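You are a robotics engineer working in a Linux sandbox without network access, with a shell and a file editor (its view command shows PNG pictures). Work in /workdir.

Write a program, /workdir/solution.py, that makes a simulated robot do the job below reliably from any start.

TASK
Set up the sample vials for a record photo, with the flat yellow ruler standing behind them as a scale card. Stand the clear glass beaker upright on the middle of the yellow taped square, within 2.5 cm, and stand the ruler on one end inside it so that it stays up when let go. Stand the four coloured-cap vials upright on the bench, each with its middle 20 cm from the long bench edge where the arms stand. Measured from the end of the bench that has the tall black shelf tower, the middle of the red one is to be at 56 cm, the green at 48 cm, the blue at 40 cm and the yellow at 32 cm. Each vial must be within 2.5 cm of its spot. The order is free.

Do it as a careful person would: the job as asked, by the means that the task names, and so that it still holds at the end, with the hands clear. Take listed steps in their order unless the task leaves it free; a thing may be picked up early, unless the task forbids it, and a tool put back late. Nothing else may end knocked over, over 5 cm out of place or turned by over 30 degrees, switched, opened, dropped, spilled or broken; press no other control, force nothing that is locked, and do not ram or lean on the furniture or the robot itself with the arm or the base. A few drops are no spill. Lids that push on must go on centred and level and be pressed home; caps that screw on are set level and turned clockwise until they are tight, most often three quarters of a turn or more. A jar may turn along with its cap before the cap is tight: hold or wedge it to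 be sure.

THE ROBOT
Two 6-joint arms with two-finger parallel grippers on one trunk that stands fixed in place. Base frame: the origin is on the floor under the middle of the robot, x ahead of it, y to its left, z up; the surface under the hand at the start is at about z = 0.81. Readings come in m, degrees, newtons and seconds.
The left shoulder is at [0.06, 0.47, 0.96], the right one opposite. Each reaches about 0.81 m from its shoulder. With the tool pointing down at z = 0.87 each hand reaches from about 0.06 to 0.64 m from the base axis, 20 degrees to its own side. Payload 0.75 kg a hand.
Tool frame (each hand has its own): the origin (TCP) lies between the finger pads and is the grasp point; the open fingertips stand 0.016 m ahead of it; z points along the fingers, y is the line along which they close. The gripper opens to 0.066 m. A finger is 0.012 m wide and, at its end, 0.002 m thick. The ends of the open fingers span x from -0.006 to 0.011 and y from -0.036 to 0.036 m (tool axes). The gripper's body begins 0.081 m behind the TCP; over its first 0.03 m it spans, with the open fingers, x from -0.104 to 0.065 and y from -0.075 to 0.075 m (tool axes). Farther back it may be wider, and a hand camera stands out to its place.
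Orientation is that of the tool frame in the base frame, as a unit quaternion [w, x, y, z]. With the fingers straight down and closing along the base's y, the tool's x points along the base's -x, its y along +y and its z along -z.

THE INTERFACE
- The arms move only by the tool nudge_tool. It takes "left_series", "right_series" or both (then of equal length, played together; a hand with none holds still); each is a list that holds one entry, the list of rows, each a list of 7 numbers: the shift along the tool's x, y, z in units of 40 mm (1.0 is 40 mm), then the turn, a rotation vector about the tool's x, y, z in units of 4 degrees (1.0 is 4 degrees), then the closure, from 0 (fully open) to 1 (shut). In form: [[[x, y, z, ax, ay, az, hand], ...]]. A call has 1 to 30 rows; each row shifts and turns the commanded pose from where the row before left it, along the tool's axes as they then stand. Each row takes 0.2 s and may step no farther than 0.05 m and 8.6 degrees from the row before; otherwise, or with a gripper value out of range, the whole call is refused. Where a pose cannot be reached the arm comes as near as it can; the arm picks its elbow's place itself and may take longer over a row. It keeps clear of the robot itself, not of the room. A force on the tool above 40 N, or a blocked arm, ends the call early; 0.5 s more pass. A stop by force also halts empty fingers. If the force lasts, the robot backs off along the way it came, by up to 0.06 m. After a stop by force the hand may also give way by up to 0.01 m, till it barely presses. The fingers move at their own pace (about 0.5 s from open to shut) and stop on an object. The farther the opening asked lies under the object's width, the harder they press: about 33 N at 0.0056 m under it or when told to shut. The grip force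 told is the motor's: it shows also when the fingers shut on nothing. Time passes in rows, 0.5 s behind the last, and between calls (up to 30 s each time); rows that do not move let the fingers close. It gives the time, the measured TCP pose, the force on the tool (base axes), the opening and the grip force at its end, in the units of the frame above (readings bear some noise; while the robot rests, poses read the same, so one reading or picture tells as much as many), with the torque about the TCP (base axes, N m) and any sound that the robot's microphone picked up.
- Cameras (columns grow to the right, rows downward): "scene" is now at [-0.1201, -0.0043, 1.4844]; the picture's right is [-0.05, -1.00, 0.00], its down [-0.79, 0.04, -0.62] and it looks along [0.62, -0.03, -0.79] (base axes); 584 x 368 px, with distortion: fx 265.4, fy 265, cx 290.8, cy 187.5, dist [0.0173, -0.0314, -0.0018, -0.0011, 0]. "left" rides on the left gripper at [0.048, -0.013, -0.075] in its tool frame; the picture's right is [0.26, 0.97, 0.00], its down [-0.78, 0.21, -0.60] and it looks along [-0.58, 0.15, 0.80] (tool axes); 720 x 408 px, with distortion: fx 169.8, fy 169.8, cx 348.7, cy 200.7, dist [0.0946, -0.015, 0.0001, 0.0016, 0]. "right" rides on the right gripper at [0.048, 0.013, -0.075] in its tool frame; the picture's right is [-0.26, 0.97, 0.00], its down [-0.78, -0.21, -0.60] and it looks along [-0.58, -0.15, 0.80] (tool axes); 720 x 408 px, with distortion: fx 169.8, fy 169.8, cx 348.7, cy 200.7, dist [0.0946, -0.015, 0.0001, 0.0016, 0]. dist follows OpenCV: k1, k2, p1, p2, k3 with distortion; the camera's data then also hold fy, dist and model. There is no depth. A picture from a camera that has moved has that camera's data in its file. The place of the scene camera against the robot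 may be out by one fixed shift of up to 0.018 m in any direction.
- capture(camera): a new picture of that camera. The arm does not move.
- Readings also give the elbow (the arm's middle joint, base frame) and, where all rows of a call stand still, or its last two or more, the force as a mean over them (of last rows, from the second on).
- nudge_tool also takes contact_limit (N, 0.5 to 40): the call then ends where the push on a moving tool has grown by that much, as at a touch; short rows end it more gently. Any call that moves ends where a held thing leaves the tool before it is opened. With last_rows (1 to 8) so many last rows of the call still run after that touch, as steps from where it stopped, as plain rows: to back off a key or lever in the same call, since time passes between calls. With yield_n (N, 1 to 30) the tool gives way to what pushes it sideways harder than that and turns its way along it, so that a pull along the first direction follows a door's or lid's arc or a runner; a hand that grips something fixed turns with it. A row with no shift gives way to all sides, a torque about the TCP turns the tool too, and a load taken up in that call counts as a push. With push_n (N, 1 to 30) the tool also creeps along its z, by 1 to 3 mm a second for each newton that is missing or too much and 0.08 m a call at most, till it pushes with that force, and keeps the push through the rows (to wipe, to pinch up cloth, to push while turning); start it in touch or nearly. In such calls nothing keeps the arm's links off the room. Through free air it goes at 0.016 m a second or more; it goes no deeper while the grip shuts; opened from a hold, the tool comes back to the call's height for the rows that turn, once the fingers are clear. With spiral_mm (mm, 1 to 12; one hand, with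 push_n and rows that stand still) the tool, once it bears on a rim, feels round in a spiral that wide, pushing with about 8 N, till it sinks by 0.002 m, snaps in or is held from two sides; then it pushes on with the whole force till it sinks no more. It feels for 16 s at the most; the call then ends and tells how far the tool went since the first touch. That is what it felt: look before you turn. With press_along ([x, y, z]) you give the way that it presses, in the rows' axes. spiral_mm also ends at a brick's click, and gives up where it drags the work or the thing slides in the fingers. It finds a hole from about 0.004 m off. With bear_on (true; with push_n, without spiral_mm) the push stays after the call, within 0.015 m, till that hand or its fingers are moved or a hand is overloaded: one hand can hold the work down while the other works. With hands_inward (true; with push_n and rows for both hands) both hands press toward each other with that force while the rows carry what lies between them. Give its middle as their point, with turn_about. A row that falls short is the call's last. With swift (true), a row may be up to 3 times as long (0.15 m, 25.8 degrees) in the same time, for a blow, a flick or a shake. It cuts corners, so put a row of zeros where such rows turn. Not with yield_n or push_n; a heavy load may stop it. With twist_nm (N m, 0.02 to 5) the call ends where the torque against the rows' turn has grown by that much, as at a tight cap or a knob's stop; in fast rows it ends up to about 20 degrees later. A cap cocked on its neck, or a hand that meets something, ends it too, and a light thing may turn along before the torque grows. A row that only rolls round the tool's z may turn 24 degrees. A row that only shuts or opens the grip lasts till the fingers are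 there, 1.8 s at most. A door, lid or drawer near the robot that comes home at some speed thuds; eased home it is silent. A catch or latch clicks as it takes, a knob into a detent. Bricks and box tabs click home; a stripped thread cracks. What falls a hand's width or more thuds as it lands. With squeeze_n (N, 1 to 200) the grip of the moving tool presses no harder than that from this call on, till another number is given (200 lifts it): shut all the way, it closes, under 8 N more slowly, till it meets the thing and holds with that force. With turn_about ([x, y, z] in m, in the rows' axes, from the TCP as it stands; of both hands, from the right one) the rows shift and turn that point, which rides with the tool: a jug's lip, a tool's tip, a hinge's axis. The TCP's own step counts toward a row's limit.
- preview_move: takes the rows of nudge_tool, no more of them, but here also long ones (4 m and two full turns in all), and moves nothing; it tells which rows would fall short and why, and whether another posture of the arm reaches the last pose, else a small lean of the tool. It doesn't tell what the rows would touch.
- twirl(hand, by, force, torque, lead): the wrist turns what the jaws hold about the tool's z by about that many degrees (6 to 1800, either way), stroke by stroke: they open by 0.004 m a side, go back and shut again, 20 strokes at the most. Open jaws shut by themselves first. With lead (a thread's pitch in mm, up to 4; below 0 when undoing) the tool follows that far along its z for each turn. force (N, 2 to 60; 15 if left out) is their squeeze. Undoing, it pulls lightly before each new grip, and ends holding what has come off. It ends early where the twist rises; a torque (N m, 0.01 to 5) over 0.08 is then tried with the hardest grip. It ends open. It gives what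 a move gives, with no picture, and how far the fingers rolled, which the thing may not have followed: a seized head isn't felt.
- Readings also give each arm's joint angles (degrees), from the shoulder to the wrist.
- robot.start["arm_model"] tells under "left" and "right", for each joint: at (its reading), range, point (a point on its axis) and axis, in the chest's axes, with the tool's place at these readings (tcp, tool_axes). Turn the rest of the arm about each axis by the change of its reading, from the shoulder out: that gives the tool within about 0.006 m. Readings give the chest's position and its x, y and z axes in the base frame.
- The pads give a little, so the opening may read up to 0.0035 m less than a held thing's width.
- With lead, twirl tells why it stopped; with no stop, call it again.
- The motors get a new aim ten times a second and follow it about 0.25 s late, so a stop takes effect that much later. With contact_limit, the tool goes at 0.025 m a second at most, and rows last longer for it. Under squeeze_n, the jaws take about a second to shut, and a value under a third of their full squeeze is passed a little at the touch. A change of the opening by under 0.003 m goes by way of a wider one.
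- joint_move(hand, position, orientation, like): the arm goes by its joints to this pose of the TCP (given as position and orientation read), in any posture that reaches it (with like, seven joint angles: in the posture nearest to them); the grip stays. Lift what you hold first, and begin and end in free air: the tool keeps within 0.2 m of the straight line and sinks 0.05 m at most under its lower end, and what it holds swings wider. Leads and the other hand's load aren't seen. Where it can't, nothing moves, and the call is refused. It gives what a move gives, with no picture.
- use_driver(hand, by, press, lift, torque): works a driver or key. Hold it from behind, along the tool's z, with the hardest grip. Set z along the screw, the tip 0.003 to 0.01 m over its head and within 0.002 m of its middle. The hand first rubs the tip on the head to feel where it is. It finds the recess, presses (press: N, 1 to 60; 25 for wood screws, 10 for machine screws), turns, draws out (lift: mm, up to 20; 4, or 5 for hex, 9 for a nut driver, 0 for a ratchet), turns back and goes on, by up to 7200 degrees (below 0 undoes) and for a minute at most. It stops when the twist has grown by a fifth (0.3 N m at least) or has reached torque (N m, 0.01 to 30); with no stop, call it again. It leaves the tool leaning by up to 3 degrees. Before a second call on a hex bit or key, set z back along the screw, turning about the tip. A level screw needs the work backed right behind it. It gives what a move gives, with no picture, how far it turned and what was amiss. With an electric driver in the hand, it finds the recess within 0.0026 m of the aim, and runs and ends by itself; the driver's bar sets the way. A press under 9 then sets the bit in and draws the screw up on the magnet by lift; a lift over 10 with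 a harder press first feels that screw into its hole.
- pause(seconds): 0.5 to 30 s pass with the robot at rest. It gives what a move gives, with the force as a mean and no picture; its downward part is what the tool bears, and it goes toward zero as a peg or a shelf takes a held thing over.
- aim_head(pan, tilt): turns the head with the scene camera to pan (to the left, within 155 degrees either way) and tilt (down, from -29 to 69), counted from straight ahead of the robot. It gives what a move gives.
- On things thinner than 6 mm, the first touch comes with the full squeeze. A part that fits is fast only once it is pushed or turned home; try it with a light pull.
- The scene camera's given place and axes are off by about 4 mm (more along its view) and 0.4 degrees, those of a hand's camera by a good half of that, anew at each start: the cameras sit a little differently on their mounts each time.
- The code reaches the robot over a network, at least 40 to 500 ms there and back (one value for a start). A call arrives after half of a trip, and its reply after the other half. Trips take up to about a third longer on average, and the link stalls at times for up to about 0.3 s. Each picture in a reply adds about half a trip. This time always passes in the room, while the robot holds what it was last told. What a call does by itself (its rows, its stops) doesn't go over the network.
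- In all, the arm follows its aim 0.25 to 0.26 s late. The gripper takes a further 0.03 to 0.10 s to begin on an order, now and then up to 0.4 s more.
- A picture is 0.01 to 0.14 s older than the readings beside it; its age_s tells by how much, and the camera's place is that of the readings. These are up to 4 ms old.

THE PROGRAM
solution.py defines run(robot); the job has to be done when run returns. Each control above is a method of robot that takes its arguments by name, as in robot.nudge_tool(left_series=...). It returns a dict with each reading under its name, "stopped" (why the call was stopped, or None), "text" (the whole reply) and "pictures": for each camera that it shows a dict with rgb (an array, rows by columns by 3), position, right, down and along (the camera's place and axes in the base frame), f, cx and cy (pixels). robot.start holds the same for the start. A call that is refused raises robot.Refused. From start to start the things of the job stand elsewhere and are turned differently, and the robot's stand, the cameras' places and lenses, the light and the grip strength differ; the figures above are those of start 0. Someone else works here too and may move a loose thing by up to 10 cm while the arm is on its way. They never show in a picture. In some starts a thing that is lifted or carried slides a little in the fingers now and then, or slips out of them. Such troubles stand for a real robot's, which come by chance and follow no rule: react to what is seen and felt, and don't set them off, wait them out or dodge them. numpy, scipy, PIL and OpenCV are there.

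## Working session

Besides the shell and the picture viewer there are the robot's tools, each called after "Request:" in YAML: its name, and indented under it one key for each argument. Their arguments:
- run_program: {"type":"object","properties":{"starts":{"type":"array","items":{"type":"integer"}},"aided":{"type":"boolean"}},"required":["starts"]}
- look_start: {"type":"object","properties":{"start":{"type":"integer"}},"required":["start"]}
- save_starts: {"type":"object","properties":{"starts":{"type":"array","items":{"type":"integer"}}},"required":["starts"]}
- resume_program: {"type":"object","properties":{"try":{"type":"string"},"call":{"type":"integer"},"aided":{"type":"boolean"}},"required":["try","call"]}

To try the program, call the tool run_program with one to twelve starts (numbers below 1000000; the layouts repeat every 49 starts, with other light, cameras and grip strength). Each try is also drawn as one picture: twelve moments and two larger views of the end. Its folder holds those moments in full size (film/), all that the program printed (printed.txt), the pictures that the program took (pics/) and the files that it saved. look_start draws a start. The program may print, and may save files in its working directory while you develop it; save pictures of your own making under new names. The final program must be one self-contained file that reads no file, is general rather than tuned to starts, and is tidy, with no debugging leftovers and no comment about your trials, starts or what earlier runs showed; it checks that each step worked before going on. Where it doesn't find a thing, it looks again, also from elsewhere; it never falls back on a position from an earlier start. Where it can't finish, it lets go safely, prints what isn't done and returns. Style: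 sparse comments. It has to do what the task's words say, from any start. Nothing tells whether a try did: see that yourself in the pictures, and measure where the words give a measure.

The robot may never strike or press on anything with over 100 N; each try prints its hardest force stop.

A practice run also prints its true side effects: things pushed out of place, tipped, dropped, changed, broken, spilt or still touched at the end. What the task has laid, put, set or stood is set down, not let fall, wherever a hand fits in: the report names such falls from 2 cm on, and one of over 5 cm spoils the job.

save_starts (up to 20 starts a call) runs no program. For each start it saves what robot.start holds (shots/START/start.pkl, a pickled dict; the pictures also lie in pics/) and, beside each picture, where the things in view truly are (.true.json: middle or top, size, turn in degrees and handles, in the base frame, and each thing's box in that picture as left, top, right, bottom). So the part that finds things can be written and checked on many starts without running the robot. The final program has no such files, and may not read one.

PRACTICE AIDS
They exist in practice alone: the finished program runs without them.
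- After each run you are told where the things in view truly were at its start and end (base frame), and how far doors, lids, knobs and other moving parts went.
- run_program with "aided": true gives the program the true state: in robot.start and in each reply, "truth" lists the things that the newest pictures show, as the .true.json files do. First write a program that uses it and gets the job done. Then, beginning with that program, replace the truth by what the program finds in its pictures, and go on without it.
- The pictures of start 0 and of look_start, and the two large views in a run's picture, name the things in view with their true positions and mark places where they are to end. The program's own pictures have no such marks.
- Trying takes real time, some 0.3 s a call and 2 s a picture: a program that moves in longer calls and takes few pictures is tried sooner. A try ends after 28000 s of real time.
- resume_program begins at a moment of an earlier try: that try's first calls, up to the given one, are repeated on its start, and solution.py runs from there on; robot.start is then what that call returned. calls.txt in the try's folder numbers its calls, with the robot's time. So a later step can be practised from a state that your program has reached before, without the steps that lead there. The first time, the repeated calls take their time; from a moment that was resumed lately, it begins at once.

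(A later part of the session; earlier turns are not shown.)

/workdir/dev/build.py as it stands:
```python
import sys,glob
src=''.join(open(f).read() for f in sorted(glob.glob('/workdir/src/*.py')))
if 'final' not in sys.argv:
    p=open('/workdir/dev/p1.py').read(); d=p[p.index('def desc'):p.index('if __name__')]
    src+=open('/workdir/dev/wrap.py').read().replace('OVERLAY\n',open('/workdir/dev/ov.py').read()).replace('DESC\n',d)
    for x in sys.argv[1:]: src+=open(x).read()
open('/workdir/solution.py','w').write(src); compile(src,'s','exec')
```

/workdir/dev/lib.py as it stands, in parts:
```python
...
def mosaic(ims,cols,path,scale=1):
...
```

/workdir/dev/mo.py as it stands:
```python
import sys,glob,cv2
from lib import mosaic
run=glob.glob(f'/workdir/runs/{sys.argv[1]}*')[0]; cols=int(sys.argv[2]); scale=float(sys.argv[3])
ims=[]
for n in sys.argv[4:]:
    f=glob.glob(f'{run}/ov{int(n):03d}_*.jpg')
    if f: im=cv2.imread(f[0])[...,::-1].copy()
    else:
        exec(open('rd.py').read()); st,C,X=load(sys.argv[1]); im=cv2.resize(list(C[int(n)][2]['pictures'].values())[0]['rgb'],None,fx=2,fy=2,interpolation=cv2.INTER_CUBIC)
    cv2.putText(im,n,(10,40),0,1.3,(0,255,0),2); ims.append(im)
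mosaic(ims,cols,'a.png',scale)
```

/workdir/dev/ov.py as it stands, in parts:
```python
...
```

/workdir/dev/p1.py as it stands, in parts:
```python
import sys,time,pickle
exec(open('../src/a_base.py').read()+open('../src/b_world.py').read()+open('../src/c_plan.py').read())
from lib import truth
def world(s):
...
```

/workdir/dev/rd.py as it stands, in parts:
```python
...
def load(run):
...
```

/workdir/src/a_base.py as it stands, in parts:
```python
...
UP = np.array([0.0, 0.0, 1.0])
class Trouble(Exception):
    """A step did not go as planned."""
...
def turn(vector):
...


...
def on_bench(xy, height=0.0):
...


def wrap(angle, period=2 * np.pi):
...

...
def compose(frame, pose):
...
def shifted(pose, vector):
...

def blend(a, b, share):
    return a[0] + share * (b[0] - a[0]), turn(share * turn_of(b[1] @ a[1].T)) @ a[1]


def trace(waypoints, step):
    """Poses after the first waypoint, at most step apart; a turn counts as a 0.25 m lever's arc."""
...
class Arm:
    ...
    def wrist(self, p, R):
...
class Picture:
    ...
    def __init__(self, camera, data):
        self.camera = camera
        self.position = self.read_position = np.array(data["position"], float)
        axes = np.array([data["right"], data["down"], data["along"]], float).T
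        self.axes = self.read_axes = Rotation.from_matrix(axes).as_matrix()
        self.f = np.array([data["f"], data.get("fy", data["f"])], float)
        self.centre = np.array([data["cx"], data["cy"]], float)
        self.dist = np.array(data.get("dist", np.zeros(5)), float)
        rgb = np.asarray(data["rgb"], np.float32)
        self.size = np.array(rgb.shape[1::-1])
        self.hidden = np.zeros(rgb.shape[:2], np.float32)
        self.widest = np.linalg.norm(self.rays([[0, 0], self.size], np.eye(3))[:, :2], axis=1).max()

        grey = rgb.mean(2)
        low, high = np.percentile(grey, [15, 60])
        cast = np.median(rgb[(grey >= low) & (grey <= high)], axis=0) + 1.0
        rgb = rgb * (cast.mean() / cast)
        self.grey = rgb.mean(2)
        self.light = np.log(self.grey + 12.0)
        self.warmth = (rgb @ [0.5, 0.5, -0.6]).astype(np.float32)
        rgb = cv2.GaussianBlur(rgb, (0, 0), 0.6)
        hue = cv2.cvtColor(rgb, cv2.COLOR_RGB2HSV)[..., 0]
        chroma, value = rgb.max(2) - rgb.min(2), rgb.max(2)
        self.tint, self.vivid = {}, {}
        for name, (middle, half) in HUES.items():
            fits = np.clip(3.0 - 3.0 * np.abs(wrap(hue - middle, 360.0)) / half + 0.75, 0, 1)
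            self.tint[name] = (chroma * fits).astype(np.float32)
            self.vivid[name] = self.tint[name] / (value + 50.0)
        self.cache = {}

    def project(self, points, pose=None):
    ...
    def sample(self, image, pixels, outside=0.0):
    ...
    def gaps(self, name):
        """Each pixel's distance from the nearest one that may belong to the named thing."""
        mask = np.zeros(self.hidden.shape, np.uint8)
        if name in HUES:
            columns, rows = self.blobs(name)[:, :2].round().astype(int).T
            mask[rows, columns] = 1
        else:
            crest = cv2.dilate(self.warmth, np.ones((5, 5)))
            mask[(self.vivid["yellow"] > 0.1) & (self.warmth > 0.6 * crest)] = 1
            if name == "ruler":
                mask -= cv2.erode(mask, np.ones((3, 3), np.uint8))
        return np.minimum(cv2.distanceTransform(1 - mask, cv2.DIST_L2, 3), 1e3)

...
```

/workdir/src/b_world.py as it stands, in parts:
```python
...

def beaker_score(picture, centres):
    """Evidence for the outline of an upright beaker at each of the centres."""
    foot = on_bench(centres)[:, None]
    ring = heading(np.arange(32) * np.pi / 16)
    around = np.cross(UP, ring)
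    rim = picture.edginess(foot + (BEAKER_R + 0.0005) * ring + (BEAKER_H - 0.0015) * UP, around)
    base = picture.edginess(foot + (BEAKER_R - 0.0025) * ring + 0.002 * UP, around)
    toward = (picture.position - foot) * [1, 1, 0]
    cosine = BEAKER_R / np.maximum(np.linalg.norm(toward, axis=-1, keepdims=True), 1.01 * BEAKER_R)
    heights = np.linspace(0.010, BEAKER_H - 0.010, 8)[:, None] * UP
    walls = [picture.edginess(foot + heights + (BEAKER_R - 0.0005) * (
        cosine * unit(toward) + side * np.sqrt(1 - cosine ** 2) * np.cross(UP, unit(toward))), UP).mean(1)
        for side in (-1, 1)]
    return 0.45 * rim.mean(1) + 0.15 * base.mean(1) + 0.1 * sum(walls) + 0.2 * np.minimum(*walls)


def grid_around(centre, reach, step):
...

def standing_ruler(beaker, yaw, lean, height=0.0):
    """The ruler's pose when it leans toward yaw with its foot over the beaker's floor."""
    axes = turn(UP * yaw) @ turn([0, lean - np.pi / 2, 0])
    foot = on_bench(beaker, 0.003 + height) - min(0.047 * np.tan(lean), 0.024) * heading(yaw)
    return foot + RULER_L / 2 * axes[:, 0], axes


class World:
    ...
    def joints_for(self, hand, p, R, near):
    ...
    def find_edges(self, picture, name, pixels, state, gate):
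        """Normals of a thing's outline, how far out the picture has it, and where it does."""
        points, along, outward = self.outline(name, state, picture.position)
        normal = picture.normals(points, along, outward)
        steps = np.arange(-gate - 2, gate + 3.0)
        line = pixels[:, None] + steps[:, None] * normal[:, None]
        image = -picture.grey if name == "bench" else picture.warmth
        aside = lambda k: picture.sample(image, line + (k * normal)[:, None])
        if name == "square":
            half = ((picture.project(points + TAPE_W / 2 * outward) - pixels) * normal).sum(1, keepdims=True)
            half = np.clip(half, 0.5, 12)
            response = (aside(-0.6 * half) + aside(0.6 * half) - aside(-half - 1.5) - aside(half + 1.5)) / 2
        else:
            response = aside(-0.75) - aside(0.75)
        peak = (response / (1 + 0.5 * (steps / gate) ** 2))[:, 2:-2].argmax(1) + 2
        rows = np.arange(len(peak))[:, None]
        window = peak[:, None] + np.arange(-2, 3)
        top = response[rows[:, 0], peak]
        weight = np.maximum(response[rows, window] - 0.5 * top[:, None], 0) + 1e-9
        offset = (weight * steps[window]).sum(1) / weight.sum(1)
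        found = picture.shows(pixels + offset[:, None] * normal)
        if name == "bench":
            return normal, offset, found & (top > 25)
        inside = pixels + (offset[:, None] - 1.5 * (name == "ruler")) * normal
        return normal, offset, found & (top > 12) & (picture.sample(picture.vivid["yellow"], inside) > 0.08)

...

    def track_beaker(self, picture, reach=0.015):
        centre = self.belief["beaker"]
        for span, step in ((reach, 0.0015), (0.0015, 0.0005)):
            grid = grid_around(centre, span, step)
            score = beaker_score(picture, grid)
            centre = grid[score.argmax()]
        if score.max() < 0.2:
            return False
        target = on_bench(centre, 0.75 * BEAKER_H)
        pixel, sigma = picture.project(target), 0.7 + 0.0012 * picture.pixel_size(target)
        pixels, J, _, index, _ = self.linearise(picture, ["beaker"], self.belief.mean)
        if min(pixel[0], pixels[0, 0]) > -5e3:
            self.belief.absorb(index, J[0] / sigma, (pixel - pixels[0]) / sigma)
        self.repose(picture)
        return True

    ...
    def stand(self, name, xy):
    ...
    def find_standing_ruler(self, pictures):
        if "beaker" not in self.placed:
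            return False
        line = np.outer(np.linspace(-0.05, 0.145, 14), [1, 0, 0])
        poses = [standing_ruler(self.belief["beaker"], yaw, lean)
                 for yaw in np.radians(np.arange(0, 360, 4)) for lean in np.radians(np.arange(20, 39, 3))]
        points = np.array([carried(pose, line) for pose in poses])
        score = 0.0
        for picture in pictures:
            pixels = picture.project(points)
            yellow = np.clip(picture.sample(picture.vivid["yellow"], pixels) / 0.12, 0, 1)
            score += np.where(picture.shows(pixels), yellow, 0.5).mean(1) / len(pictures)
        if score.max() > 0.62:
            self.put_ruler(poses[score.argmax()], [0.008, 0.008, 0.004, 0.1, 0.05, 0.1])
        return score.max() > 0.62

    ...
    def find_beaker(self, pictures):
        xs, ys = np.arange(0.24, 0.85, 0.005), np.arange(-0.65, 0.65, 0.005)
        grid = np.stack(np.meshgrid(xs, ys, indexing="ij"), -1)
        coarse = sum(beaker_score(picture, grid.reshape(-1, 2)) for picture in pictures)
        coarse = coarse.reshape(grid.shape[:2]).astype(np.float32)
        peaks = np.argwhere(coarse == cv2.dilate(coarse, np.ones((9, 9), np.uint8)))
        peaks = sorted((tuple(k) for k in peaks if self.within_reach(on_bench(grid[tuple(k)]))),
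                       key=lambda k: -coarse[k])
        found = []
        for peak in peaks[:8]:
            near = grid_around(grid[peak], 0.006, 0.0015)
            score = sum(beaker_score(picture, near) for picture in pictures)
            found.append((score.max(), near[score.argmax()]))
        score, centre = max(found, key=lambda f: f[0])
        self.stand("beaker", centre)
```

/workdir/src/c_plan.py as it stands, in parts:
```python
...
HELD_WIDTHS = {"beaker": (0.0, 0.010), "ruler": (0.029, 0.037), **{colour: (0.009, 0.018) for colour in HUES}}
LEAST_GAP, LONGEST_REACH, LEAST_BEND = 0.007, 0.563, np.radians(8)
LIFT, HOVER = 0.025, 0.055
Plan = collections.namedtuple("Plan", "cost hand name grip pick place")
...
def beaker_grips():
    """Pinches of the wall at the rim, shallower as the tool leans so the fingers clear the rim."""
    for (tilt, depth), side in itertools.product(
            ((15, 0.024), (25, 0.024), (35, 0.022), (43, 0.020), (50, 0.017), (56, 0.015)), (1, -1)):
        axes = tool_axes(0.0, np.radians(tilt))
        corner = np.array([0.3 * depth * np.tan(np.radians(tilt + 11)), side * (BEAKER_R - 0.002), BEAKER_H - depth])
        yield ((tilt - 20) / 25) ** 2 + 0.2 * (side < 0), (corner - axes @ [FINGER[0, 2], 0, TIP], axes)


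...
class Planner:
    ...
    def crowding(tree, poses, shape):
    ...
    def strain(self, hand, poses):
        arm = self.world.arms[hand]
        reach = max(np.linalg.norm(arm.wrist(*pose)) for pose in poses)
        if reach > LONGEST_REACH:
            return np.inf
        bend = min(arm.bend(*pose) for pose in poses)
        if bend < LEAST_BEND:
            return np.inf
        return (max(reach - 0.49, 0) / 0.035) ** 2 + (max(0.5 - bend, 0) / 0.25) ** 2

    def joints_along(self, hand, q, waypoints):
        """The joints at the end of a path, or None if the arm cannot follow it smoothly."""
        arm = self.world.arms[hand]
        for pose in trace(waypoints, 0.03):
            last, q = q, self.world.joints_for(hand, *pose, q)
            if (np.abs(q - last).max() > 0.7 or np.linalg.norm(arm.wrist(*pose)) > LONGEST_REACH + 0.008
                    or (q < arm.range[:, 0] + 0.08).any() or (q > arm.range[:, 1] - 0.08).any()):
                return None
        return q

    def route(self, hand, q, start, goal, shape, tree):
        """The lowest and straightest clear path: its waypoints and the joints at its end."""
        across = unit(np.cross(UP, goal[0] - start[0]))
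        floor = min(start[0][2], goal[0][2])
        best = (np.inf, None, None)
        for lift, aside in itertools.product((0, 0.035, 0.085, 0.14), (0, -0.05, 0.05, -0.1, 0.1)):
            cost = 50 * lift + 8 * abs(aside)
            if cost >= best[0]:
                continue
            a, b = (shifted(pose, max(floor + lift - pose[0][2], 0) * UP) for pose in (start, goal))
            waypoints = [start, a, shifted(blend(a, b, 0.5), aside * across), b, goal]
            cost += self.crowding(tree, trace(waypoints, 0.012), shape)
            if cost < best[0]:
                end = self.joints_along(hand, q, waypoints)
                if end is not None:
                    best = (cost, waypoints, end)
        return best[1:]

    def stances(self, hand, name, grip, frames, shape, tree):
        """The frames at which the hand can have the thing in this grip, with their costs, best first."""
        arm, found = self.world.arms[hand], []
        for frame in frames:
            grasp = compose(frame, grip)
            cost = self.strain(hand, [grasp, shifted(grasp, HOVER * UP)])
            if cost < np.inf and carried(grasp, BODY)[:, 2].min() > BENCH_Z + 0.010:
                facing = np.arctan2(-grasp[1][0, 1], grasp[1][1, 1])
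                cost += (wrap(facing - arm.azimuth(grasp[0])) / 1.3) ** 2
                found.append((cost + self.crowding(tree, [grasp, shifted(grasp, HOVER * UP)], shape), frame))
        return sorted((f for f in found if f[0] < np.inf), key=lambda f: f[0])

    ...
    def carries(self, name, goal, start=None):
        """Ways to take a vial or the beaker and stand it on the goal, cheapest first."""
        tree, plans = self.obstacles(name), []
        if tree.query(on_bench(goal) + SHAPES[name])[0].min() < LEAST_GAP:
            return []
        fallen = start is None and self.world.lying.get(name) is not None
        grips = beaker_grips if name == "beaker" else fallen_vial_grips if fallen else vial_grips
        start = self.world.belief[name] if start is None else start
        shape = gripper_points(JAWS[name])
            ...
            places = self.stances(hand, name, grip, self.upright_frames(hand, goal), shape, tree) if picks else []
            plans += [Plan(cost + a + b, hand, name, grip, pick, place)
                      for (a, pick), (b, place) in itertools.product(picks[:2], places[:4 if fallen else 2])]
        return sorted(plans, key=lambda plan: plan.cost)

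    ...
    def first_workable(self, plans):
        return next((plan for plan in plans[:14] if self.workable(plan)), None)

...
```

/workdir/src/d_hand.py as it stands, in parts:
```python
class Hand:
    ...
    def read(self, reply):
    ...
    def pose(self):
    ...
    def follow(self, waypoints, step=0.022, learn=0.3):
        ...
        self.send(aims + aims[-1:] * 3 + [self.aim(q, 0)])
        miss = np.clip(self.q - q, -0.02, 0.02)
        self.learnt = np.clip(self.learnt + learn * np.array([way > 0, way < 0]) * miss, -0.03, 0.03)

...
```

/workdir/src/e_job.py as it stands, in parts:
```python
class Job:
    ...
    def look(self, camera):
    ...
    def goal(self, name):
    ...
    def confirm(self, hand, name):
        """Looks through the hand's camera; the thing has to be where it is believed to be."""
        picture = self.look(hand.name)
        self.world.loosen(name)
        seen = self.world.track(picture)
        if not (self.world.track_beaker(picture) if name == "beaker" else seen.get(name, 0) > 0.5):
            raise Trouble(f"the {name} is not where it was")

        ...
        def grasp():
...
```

View /workdir/view/a.png

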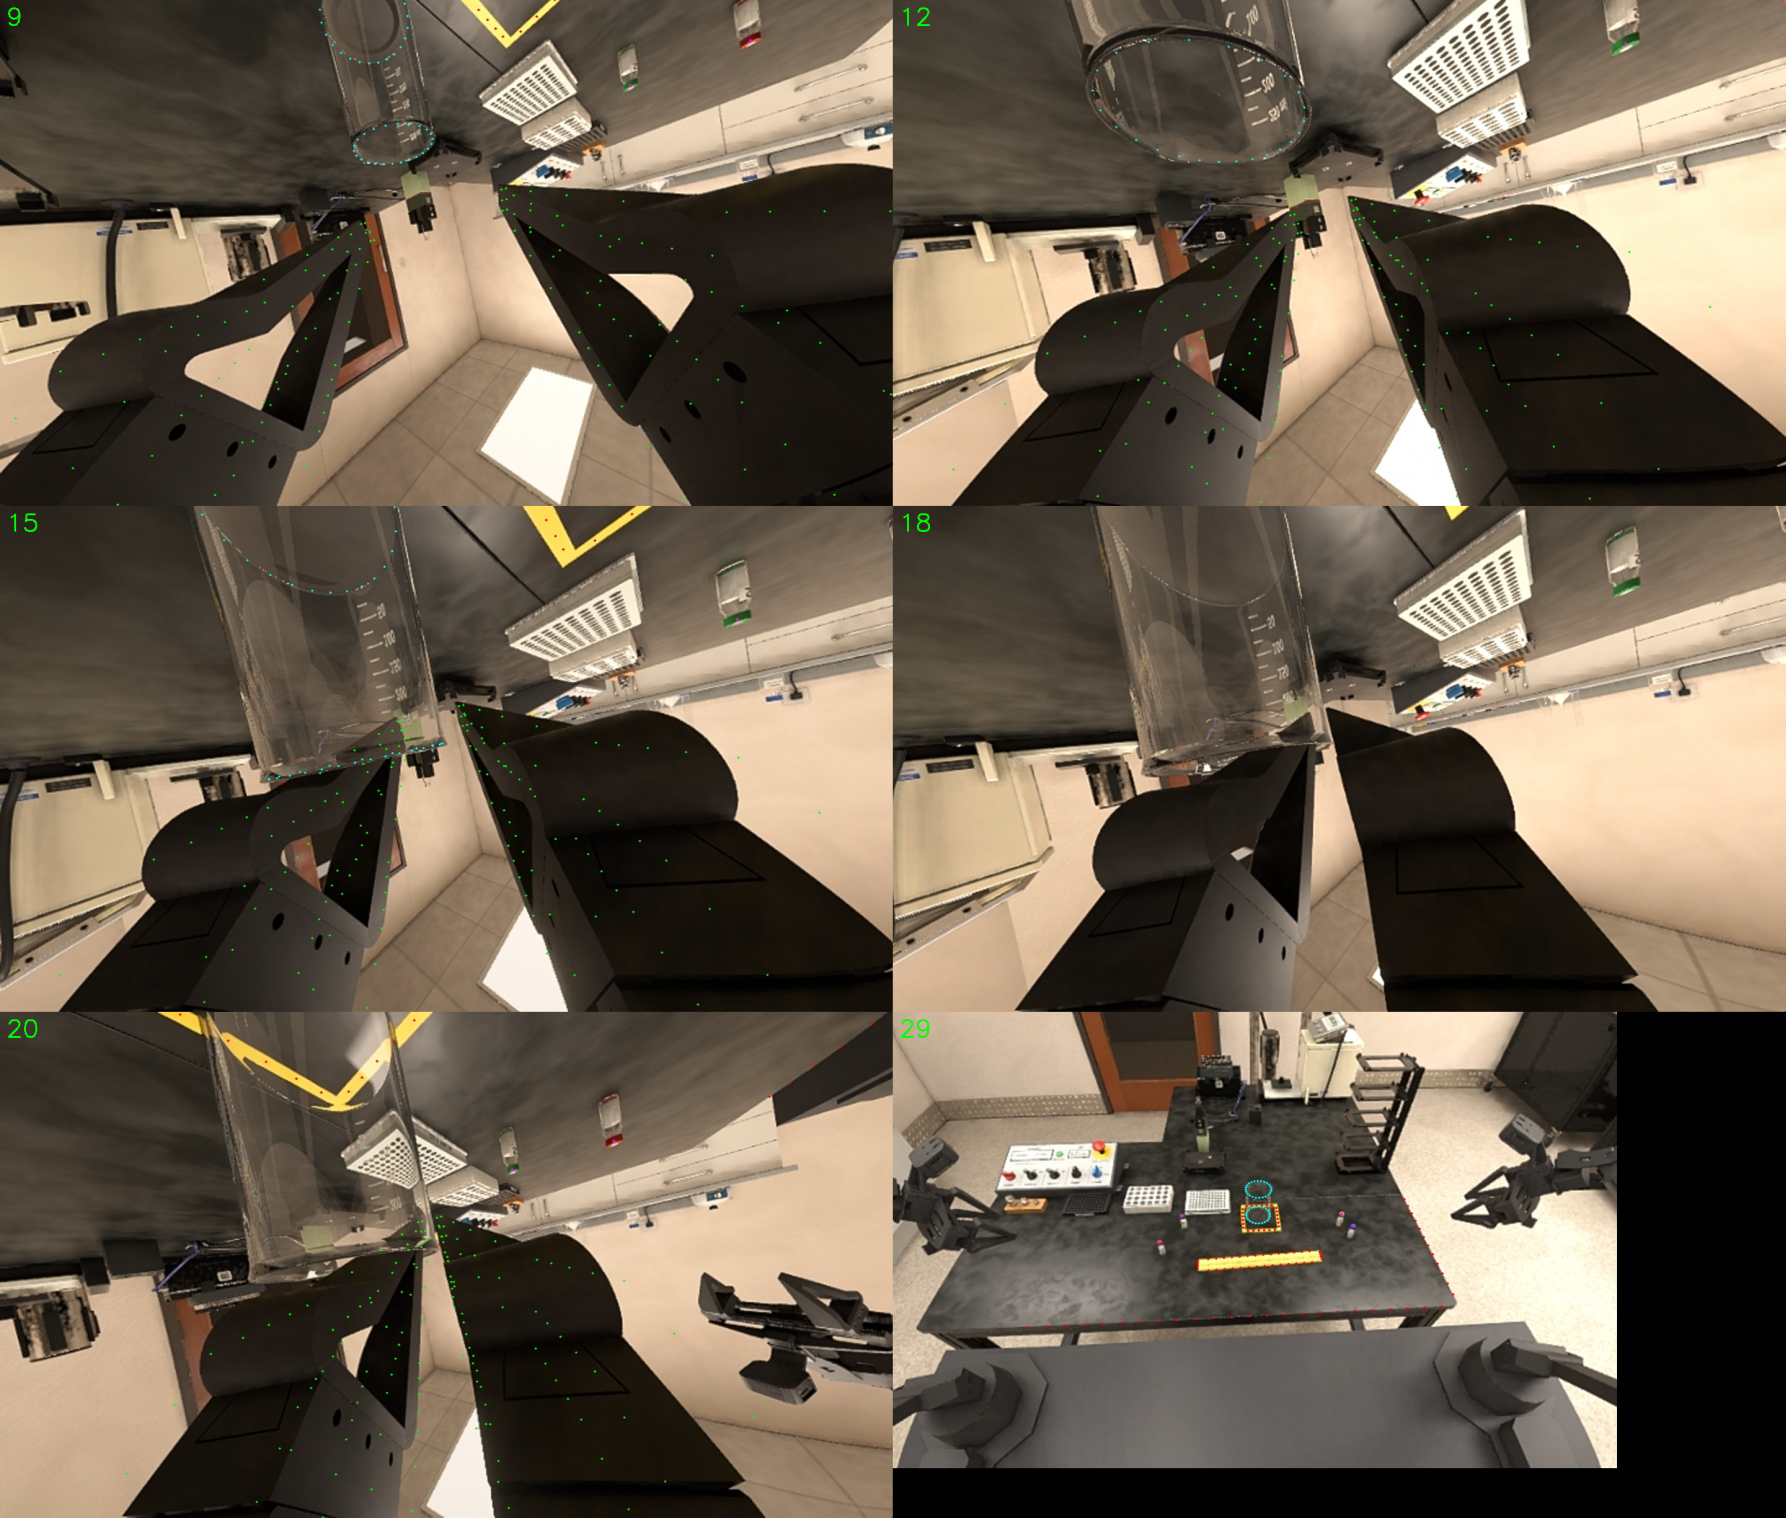

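```bash
cd /workdir; cat > dev/ed.py <<'EOF'
def sub(f,*pairs):
    p='/workdir/src/'+f; s=open(p).read()
    for a,b in zip(pairs[::2],pairs[1::2]):
        assert s.count(a)==1,(f,s.count(a),a)
        s=s.replace(a,b)
    open(p,'w').write(s)
def cut(f,a,b,new):
    p='/workdir/src/'+f; s=open(p).read(); i=s.index(a); j=s.index(b,i) if b else len(s)
    open(p,'w').write(s[:i]+new+s[j:])
EOF
cd dev; python3 - <<'EOF'
from ed import *
sub('a_base.py','def blend(a, b, share):','''def facing(pose):
    return np.arctan2(-pose[1][0, 1], pose[1][1, 1])


def blend(a, b, share):''')
sub('c_plan.py','0.007, 0.563, np.radians(8)','0.007, 0.563, np.radians(14)',
'(max(reach - 0.49, 0) / 0.035) ** 2','(max(reach - 0.50, 0) / 0.03) ** 2',
'''            last, q = q, self.world.joints_for(hand, *pose, q)
            if (np.abs(q - last).max() > 0.7 or np.linalg.norm(arm.wrist(*pose)) > LONGEST_REACH + 0.008
''','''            q = self.world.joints_for(hand, *pose, q)
            if (q[4] < LEAST_BEND - 0.05 or np.linalg.norm(arm.wrist(*pose)) > LONGEST_REACH + 0.008
''',
'''                facing = np.arctan2(-grasp[1][0, 1], grasp[1][1, 1])
                cost += (wrap(facing - arm''','''                cost += (wrap(facing(grasp) - arm''',
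'''        yield ((tilt - 20) / 25) ** 2 + 0.2''','''        yield ((tilt - 15) / 22) ** 2 + 0.2''',
'0.3 * depth * np.tan','0.42 * depth * np.tan',
'''            plans += [Plan(cost + a + b, hand, name, grip, pick, place)
                      for (a, pick), (b, place) in itertools.product(picks[:2], places[:4 if fallen else 2])]
''','''            for (a, pick), (b, place) in itertools.product(picks[:4], places[:4]):
                ends = compose(pick, grip), compose(place, grip)
                between = 0.2 * self.strain(hand, [blend(*ends, share) for share in (0.25, 0.5, 0.75)])
                if between < np.inf or fallen:
                    plans.append(Plan(cost + a + b + min(between, 3), hand, name, grip, pick, place))
''',
'plans[:14]','plans[:30]')
cut('c_plan.py','''        for lift, aside in itertools.product((0, 0.035''','        return best[1:]','''        swing = turn(UP * wrap(facing(goal) - facing(start)))
        midway = (blend(start, goal, 0.5)[1], swing @ start[1], swing.T @ goal[1])
        for lift, aside, order in itertools.product((0, 0.035, 0.085, 0.14), (0, -0.05, 0.05, -0.1, 0.1), range(3)):
            cost = 50 * lift + 8 * abs(aside) + 0.3 * order
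            if cost >= best[0] or (order and np.allclose(midway[1], goal[1], atol=0.15)):
                continue
            a, b = (shifted(pose, max(floor + lift - pose[0][2], 0) * UP) for pose in (start, goal))
            waypoints = [start, a, ((a[0] + b[0]) / 2 + aside * across, midway[order]), b, goal]
            cost += self.crowding(tree, trace(waypoints, 0.012), shape)
            end = self.joints_along(hand, q, waypoints) if cost < best[0] else None
            if end is not None:
                best = (cost, waypoints, end)
''')
sub('d_hand.py','''        miss = np.clip(self.q - q, -0.02, 0.02)
''','''        if np.abs(self.q - q).max() > 0.2:
            raise Trouble(f"the {self.name} arm did not follow its path")
        miss = np.clip(self.q - q, -0.02, 0.02)
''')
sub('b_world.py','def beaker_score(picture, centres):','def beaker_score(picture, centres, height=0.0):',
'foot = on_bench(centres)[:, None]','foot = on_bench(centres, height)[:, None]',
'''    def track_beaker(self, picture, reach=0.015):
        centre = self.belief["beaker"]
        for span, step in ((reach, 0.0015), (0.0015, 0.0005)):
            grid = grid_around(centre, span, step)
            score = beaker_score(picture, grid)
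            centre = grid[score.argmax()]
        if score.max() < 0.2:
''','''    def track_beaker(self, picture):
        score, centre = beaker_near([picture], self.belief["beaker"], 0.015)
        if score < 0.2:
''',
'''def standing_ruler(''','''def beaker_near(pictures, centre, reach, height=0.0):
    for span, step in ((reach, 0.0015), (0.001, 0.0005)):
        grid = grid_around(centre, span, step)
        score = sum(beaker_score(picture, grid, height) for picture in pictures)
        centre = grid[score.argmax()]
    return score.max(), centre


def standing_ruler(''')
cut('b_world.py','        found = []\n        for peak in peaks[:8]','        self.stand("beaker"','''        score, centre = max((beaker_near(pictures, grid[peak], 0.006) for peak in peaks[:8]), key=lambda f: f[0])
''')
sub('e_job.py','''        self.look(hand.name)
        release''','''        picture = self.look(hand.name)
        if name == "beaker":
            score, centre = beaker_near([picture], self.world.belief[name], 0.018, LIFT)
            print("in hand", score, centre - self.world.belief[name])
        release''')
EOF
python3 p1.py 0 1 2 3 5 6 11 12 13 17 | cut -c1-130; python3 build.py; python3 mo.py 007 2 0.62 34 40 46 47
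```

```text
0 be:r c4.7 t56 y21 r520 y21 r477 | ru:r c1.4 t8 y40 r515 ins8/26 | bl:r c0.0 t20 y0 r370 y0 r459 | ye:r c0.0 t20 y0 r419 y0 r407 
1 be:r c4.0 t50 y33 r443 y21 r523 | ru:l c2.7 t16 y-22 r485 ins-24/26 | bl:r c0.1 t20 y0 r343 y0 r495 | ye:r c0.0 t20 y0 r420 y0 r
2 be:l c6.4 t56 y21 r540 y21 r490 | ru:l c0.9 t8 y-34 r419 ins-16/26 | bl:r c0.6 t28 y-36 r308 y0 r506 | ye:r c0.0 t20 y0 r385 y0 
3 be:r c10.4 t56 y21 r544 y21 r547 | ru:r c5.1 t16 y43 r510 ins32/21 | bl:r c0.4 t28 y-24 r361 y0 r501 | ye:r c0.0 t20 y0 r445 y0 
5 be:r c7.0 t35 y9 r508 y9 r495 | be:l c1.6 t35 y9 r495 y9 r510 | ru:l c0.4 t0 y-41 r468 ins-8/26 | bl:r c1.2 t40 y-36 r364 y-12 r
6 be:r c7.0 t56 y21 r378 y21 r545 | ru:l c0.9 t8 y-36 r452 ins-16/26 | bl:r c0.6 t28 y-36 r310 y0 r506 | ye:r c0.0 t20 y0 r359 y0 
11 be:r c5.6 t56 y21 r533 y33 r433 | ru:r c0.6 t0 y55 r365 ins0/26 | bl:r c0.1 t20 y-24 r303 y0 r395 | ye:r c0.0 t20 y0 r373 y0 r3
12 be:r c8.2 t43 y9 r515 y21 r473 | be:l c1.6 t35 y9 r495 y9 r510 | ru:l c0.1 t0 y-13 r471 ins-8/26 | bl:l c1.2 t40 y12 r512 y24 r
13 be:l c3.1 t50 y21 r503 y21 r502 | ru:l c0.8 t8 y-32 r433 ins-16/26 | bl:r c0.6 t28 y-24 r349 y0 r506 | ye:r c0.0 t20 y0 r433 y0
17 be:r c7.6 t56 y21 r511 y21 r546 | ru:l c0.9 t8 y-39 r431 ins-16/26 | bl:r c0.6 t28 y-36 r329 y0 r506 | ye:r c0.0 t20 y0 r363 y0
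```

View /workdir/view/a.png

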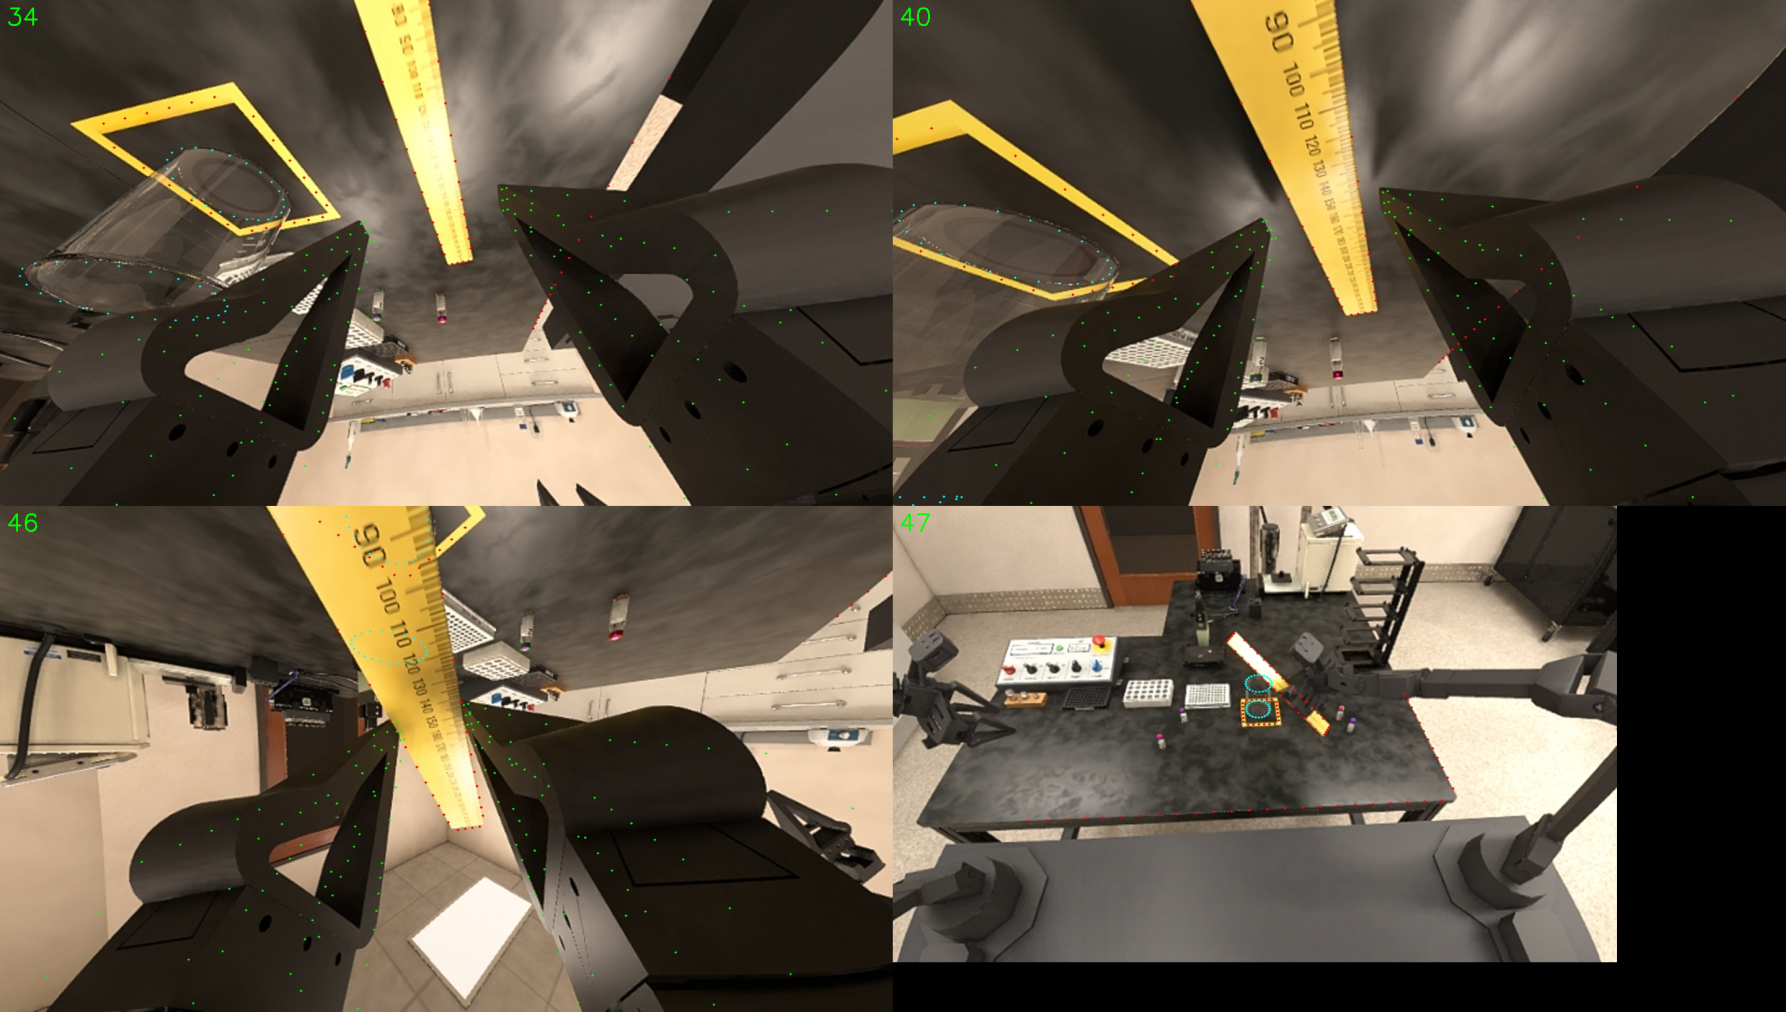

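```bash
cd /workdir/dev; python3 - <<'EOF'
from ed import *
sub('a_base.py','''        grey = rgb.mean(2)
''','''        glare = np.clip((rgb[..., :2].min(2) - 235) / 15, 0, 1)
        grey = rgb.mean(2)
''','''        self.cache = {}
''','''        self.yellowish = np.maximum(np.clip(self.vivid["yellow"] / 0.15, 0, 1), glare)
        self.cache = {}
''',
'mask[(self.vivid["yellow"] > 0.1) & (self.warmth > 0.6 * crest)] = 1','mask[(self.yellowish > 0.7) & (self.warmth > 0.6 * crest)] = 1')
sub('b_world.py','(picture.sample(picture.vivid["yellow"], inside) > 0.08)','(picture.sample(picture.yellowish, inside) > 0.5)',
'yellow = np.clip(picture.sample(picture.vivid["yellow"], pixels) / 0.12, 0, 1)','yellow = picture.sample(picture.yellowish, pixels)')
EOF
python3 build.py
```

```text
(no output)
```

Request:
run_program:
  starts: [0]

```text
start 0: the program ran to its end; ended at 267 s after 135 calls; force stops 0; side effects: none; picture: runs/008_start0/film.png
truly, at the start (base frame, m): sample vial middle [0.427, 0.199, 0.833], turned -168.0 degrees; black bench top [0.588, 0.115, 0.81], turned -90.0 degrees; sample vial middle [0.516, 0.15, 0.833], turned -90.0 degrees; lab beaker middle [0.651, -0.142, 0.857], turned 162.0 degrees; yellow taped square top [0.542, -0.06, 0.81], turned -90.0 degrees; ruler middle [0.388, -0.049, 0.811], turned 92.0 degrees; sample vial middle [0.455, -0.294, 0.833], turned 142.0 degrees; sample vial middle [0.501, -0.275, 0.833], turned -61.0 degrees; microplate lid middle [0.608, 0.09, 0.823], turned -90.0 degrees; microplate middle [0.608, 0.09, 0.817], turned -90.0 degrees
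truly, at the end (base frame, m): sample vial middle [0.612, 0.058, 0.849], turned 156.0 degrees; black bench top [0.588, 0.115, 0.81], turned -90.0 degrees; sample vial middle [0.516, 0.15, 0.833], turned -90.0 degrees; lab beaker middle [0.549, -0.055, 0.857], turned -156.0 degrees; yellow taped square top [0.542, -0.06, 0.81], turned -90.0 degrees; ruler middle [0.597, -0.041, 0.952], turned 16.0 degrees; sample vial middle [0.455, -0.294, 0.833], turned 142.0 degrees; sample vial middle [0.61, -0.176, 0.833], turned -57.0 degrees; microplate middle [0.615, 0.435, 0.817], turned -89.0 degrees; vial rack middle [0.621, 0.26, 0.824], turned -90.0 degrees; twenty gram test weight middle [0.616, 0.576, 0.827], turned -90.0 degrees; fifty gram test weight middle [0.616, 0.607, 0.831], turned -90.0 degrees
truly, parts that move: front clamp jaw slides from -1 (shut) to 3 (open) mm: -1.1 at the start, -1.1 to -1.1 on the way, -1.1 at the end; rear clamp jaw slides from -1 (shut) to 3 (open) mm: -1.1 at the start, -1.1 to -1.1 on the way, -1.1 at the end; clamp valve turns from 0 (shut) to 90 (open) degrees: 0 at the start, 0 to 0 on the way, 0 at the end; air pump switch turns from 0 (shut) to 90 (open) degrees: 0 at the start, 0 to 0 on the way, 0 at the end; emergency stop slides from 0 (shut) to 6 (open) mm: 0 at the start, 0 to 0 on the way, 0 at the end; shaker heat dial turns from -60 (shut) to 60 (open) degrees: -60 at the start, -60 to -60 on the way, -60 at the end
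in hand 0.22159907853336241 [0. 0.]
in hand 0.5386251279072861 [0. 0.]
```

```bash
cd /workdir/runs/008_start0; awk 'NR>9' trace.txt | grep -v "see .* ru[0-9.]*$" | cut -c1-230 | sed -n '10,95p'
```

```text
     beaker True [ 653.6 -140.2] score 0.26
  #13 r to [ 631. -117.  948.] err [ 0.2 -1.3 -0. ] rot 0.5 F [-3. -1. -2.] w 27.8 (0.008, 0.7)
  #14 r to [ 631. -117.  903.] err [-0.5 -0.6  0.3] rot 0.6 F [-4. -2. -2.] w 27.8 (0.008,)
  #15 see right sq0.7 be0.0 gr1.0
     beaker True [ 653.4 -140.8] score 0.37
  #16 r jaws 0.0 -> 8.1 33.0 [ 630.6 -117.7  905. ]
  #17 r to [ 631. -118.  930.] err [ 0.8  0.3 -1.6] rot 0.1 F [-1.  0. -3.] w 3.9 (0.008,)
  #19 r to [519. -40. 928.] err [ 0.1 -0.2 -0.2] rot 0.3 F [ 7.  5. -3.] w 3.9 (0.015,)
  #20 see right sq1.0 be0.2 re1.0 gr1.0
  #21 r to [519. -40. 918.] err [ 0.1 -1.7 -2.7] rot 0.4 F [-2. -1. -2.] w 3.9 (0.008, 0.7)
  #22 r to [519. -40. 918.] err [ 1.6 -0.4  0.3] rot 0.2 F [ 4.  5. -1.] w 3.9 (0.008, 0.7)
  #23 r to [519. -40. 897.] err [ 0.7  0.9 10.2] rot 1.1 F [-2.  0.  1.] w 3.9 (0.005, 0.0)
  #24 r jaws 0.028 -> 27.7 0.3 [519.5 -39.8 907. ]
  #25 r to [519. -40. 962.] err [-1.1  0.4  3.1] rot 0.3 F [ 6.  4. -0.] w 27.7 (0.008,)
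  #26 r to [ 300. -410. 1070.] err [0.3 0.8 0.4] rot 0.3 F [ 8. -1.  2.] w 27.7 (0.03,)
  #28 r jaws 0.066 -> 65.9 0.0 [ 300.3 -410.1 1070.5]
  #29 see scene sq1.0 ru1.0 be0.9 re1.0 ye1.0 gr1.0 bl1.0
  #30 see right sq1.0 ru1.0 be1.0 re1.0 ye1.0 bl1.0
  #31 see left sq0.9 ru1.0 be0.0 re1.0 gr1.0
SURVEY t=61 bea[568. -36.] ben[ 408. -494.] blu[ 457. -292.] gre[518. 152.] red[429. 201.] rul[390. -47. 812.] squ[545. -58.] yel[ 504. -273.] ruler [92.5 -0.   0. ] benchyaw 0.1
PLAN be:r c4.1 t50 y21 r524 y21 r493
  #32 r jaws 0.066 -> 65.9 0.0 [ 300.5 -410.1 1070.1]
  #33 r to [ 501. -102.  987.] err [-2.9  0.4 -1.5] rot 0.5 F [-8. -3. -5.] w 65.9 (0.03,)
  #34 see right sq1.0 ru0.8 be0.0 re1.0 gr1.0
     beaker True [565.3 -38.3] score 0.69
  #35 r jaws 0.028 -> 27.7 0.1 [ 498.3 -101.8  986.2]
  #36 r to [538. -21. 957.] err [ 0.5 -0.6 -0.8] rot 0.2 F [ 6.  5. -1.] w 27.7 (0.015,)
  #37 see right sq0.0 be0.0 re1.0 gr1.0
     beaker True [565.1 -38. ] score 0.40
  #38 r to [538. -21. 947.] err [0.  0.7 0.3] rot 0.4 F [12. 10.  1.] w 27.7 (0.008, 0.7)
  #39 r to [538. -21. 902.] err [0.9 0.3 0.3] rot 0.3 F [ 0.  0. -3.] w 27.7 (0.008,)
  #40 see right sq1.0 be0.0 re1.0 gr1.0
     beaker True [565.3 -38. ] score 0.50
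  #41 r jaws 0.0 -> 8.0 20.7 [539.2 -20.6 903. ]
  #42 r to [539. -21. 928.] err [ 0.3 -0.2 -1.9] rot 0.3 F [ 7.  6. -1.] w 7.9 (0.008,)
  #44 r to [518. -41. 927.] err [ 0.2 -0.5 -0.7] rot 0.2 F [ 4.  2. -2.] w 7.7 (0.015,)
  #45 see right sq1.0 ru0.2 be0.1 re1.0 gr1.0
  #46 r to [518. -41. 917.] err [ 0.   0.5 -0.1] rot 0.2 F [ 8.  7. -2.] w 7.7 (0.008, 0.7)
  #47 r to [518. -41. 896.] err [0.3 1.4 7.4] rot 0.9 F [2. 2. 1.] w 7.7 (0.005, 0.0)
  #48 r jaws 0.028 -> 28.6 0.1 [517.6 -39.1 903.6]
  #49 r to [518. -39. 959.] err [-0.1 -0.5  0.6] rot 0.4 F [-1. -1. -2.] w 28.6 (0.008,)
  #50 r to [ 300. -410. 1070.] err [ 1.6 -1.2 -0.7] rot 0.2 F [ 6. -0. -1.] w 28.6 (0.03,)
  #52 r jaws 0.066 -> 65.8 0.0 [ 301.1 -411.3 1069.2]
  #53 see scene sq1.0 ru1.0 be0.9 re1.0 ye1.0 gr1.0 bl1.0
  #54 see right sq1.0 ru1.0 be1.0 re1.0 ye1.0 bl1.0
  #55 see left sq0.9 ru1.0 be0.0 re1.0 gr1.0
SURVEY t=105 bea[555. -52.] ben[ 408. -494.] blu[ 458. -292.] gre[519. 152.] red[429. 201.] rul[391. -47. 812.] squ[545. -58.] yel[ 504. -273.] ruler [92.5 -0.   0. ] benchyaw 0.0
PLAN ru:r c1.8 t16 y41 r497 ins16/26
  #56 r jaws 0.066 -> 65.8 0.1 [ 301.1 -411.6 1068.8]
  #57 r to [391. -65. 912.] err [ 0.2 -0.5  0.5] rot 0.1 F [-3. -2. -4.] w 65.8 (0.03,)
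  #58 see right sq1.0 ru1.0 be0.1 re1.0 gr1.0
  #59 r jaws 0.056 -> 56.1 0.1 [392.6 -67.1 912.7]
  #60 r to [390. -52. 882.] err [-1.2  1.5  1.1] rot 0.4 F [-2. -1. -3.] w 56.1 (0.015,)
  #61 see right sq1.0 ru1.0 be0.1 re1.0 gr1.0
  #62 r to [390. -52. 872.] err [-0.5 -0.5 -0.2] rot 0.3 F [-2. -4. -4.] w 56.1 (0.008, 0.7)
  #63 r to [390. -52. 839.] err [-0.1 -0.1 -0. ] rot 0.2 F [ 2.  2. -2.] w 56.1 (0.008,)
  #64 see right sq0.9 ru1.0 be0.1 re1.0 gr1.0
  #65 r to [390. -51. 837.] err [-0.1  0.8  0.9] rot 0.3 F [ 2.  3. -3.] w 56.1 (0.008, 0.7)
  #66 r to [390. -51. 821.] err [-0.3  0.2  8.1] rot 0.5 F [ -6. -10.   4.] w 56.3 (0.005, 0.0)
  #67 r jaws 0.0 -> 32.7 32.3 [389.  -50.2 829.3]
  #68 r to [389. -50. 884.] err [0.4 0.2 2.8] rot 0.5 F [7. 9. 1.] w 32.7 (0.008,)
  #70 r to [ 498.  -68. 1085.] err [-0.7  1.6 -2.7] rot 0.6 F [ 2.  4. -2.] w 32.7 (0.018,)
  #72 see scene sq1.0 ru0.8 be0.6 re1.0 ye0.0 gr1.0 bl1.0
  #73 r to [ 563.  -48. 1085.] err [ 0.1 -1.  -2.5] rot 0.3 F [ 4.  6. -1.] w 32.7 (0.012,)
  #75 see scene sq1.0 ru0.8 be0.6 re1.0 ye1.0 gr1.0 bl1.0
  #76 r to [ 563.  -48. 1085.] err [ 1.  -1.8 -1.1] rot 0.3 F [ 3.  4. -2.] w 32.7 (0.012,)
  #77 r to [566. -47. 982.] err [-1.3 -1.3 -0.6] rot 0.2 F [-3. -2. -2.] w 32.7 (0.008,)
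  #78 r to [566. -47. 956.] err [ 1.6 -0.2  8.3] rot 0.8 F [7. 6. 0.] w 32.7 (0.005, 0.0)
  #79 r to [580. -43. 958.] err [-0.7  0.8  2.1] rot 0.5 F [ 3.  4. -0.] w 32.7 (0.006, 0.0)
  #80 r jaws 0.056 -> 55.7 0.0 [579.5 -42.2 960.8]
  #81 r to [522. -57. 970.] err [-0.2 -0.  -0.7] rot 0.2 F [ 2.  4. -1.] w 55.7 (0.01,)
  #82 r to [ 300. -410. 1070.] err [-1.1 -2.6  3.5] rot 1.0 F [-2.  3.  0.] w 55.7 (0.03,)
  #84 r jaws 0.066 -> 65.8 0.0 [ 300.4 -410.5 1073.1]
  #85 see scene sq0.9 ru1.0 be0.9 re1.0 ye1.0 gr1.0 bl1.0
  #86 see right sq0.9 ru0.9 be1.0 re1.0 ye1.0 bl1.0
  #87 see left sq0.9 ru0.9 be0.0 re1.0 gr1.0
SURVEY t=173 bea[555. -53.] ben[ 407. -493.] blu[ 456. -292.] gre[518. 152.] red[429. 201.] rul[598. -40. 952.] squ[544. -58.] yel[ 503. -273.] ruler [ 16.4 -61.5  -3.1] benchyaw -0.1
PLAN ye:r c2.1 t28 y0 r394 y0 r530
  #88 r jaws 0.066 -> 65.8 0.1 [ 300.2 -410.4 1073.2]
  #89 r to [ 479. -284.  932.] err [-0.1  0.8  1.4] rot 0.3 F [ 0. -1.  0.] w 65.8 (0.03,)
  #90 see right sq0.8 ru0.9 be0.9 ye1.0 gr0.0 bl1.0
  #91 r jaws 0.04 -> 39.7 0.0 [ 479.9 -282.3  934.1]
  #92 r to [ 500. -275.  902.] err [-0.2  1.7  1.4] rot 0.2 F [ 0.  0. -3.] w 39.7 (0.015,)
  #93 see right sq0.9 ru0.8 be0.9 ye1.0 gr1.0 bl1.0
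  #94 r to [ 499. -275.  892.] err [-0.3  1.7  1.4] rot 0.3 F [4. 2. 1.] w 39.7 (0.008, 0.7)
  #95 r to [ 499. -275.  847.] err [-1.2  0.3 -0.9] rot 0.3 F [ 1.  1. -1.] w 39.7 (0.008,)
```

View /workdir/runs/008_start0/film.png

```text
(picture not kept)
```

```bash
cd /workdir/dev; cat > mo.py <<'EOF'
import sys,glob,cv2
exec(open('rd.py').read())
run=glob.glob(f'/workdir/runs/{sys.argv[1]}*')[0]; cols=int(sys.argv[2]); scale=float(sys.argv[3])
ims=[]; crop=None; C=None
for n in sys.argv[4:]:
    if ',' in n: crop=[int(v)*2 for v in n.split(',')]; continue
    raw=n.endswith('r'); n=n.rstrip('r')
    f=glob.glob(f'{run}/ov{int(n):03d}_*.jpg')
    if f and not raw: im=cv2.imread(f[0])[...,::-1].copy()
    else:
        if C is None: st,C,X=load(sys.argv[1])
        im=cv2.resize(list(C[int(n)][2]['pictures'].values())[0]['rgb'],None,fx=2,fy=2,interpolation=cv2.INTER_CUBIC)
    if crop: im=im[crop[1]:crop[3],crop[0]:crop[2]].copy()
    cv2.putText(im,n,(10,40),0,1.3,(0,255,0),2); ims.append(im)
mosaic(ims,cols,'a.png',scale)
EOF
python3 mo.py 008 3 0.9 150,0,450,280 15r 18r 20r 40r 43r 45r
```

```text
(no output)
```

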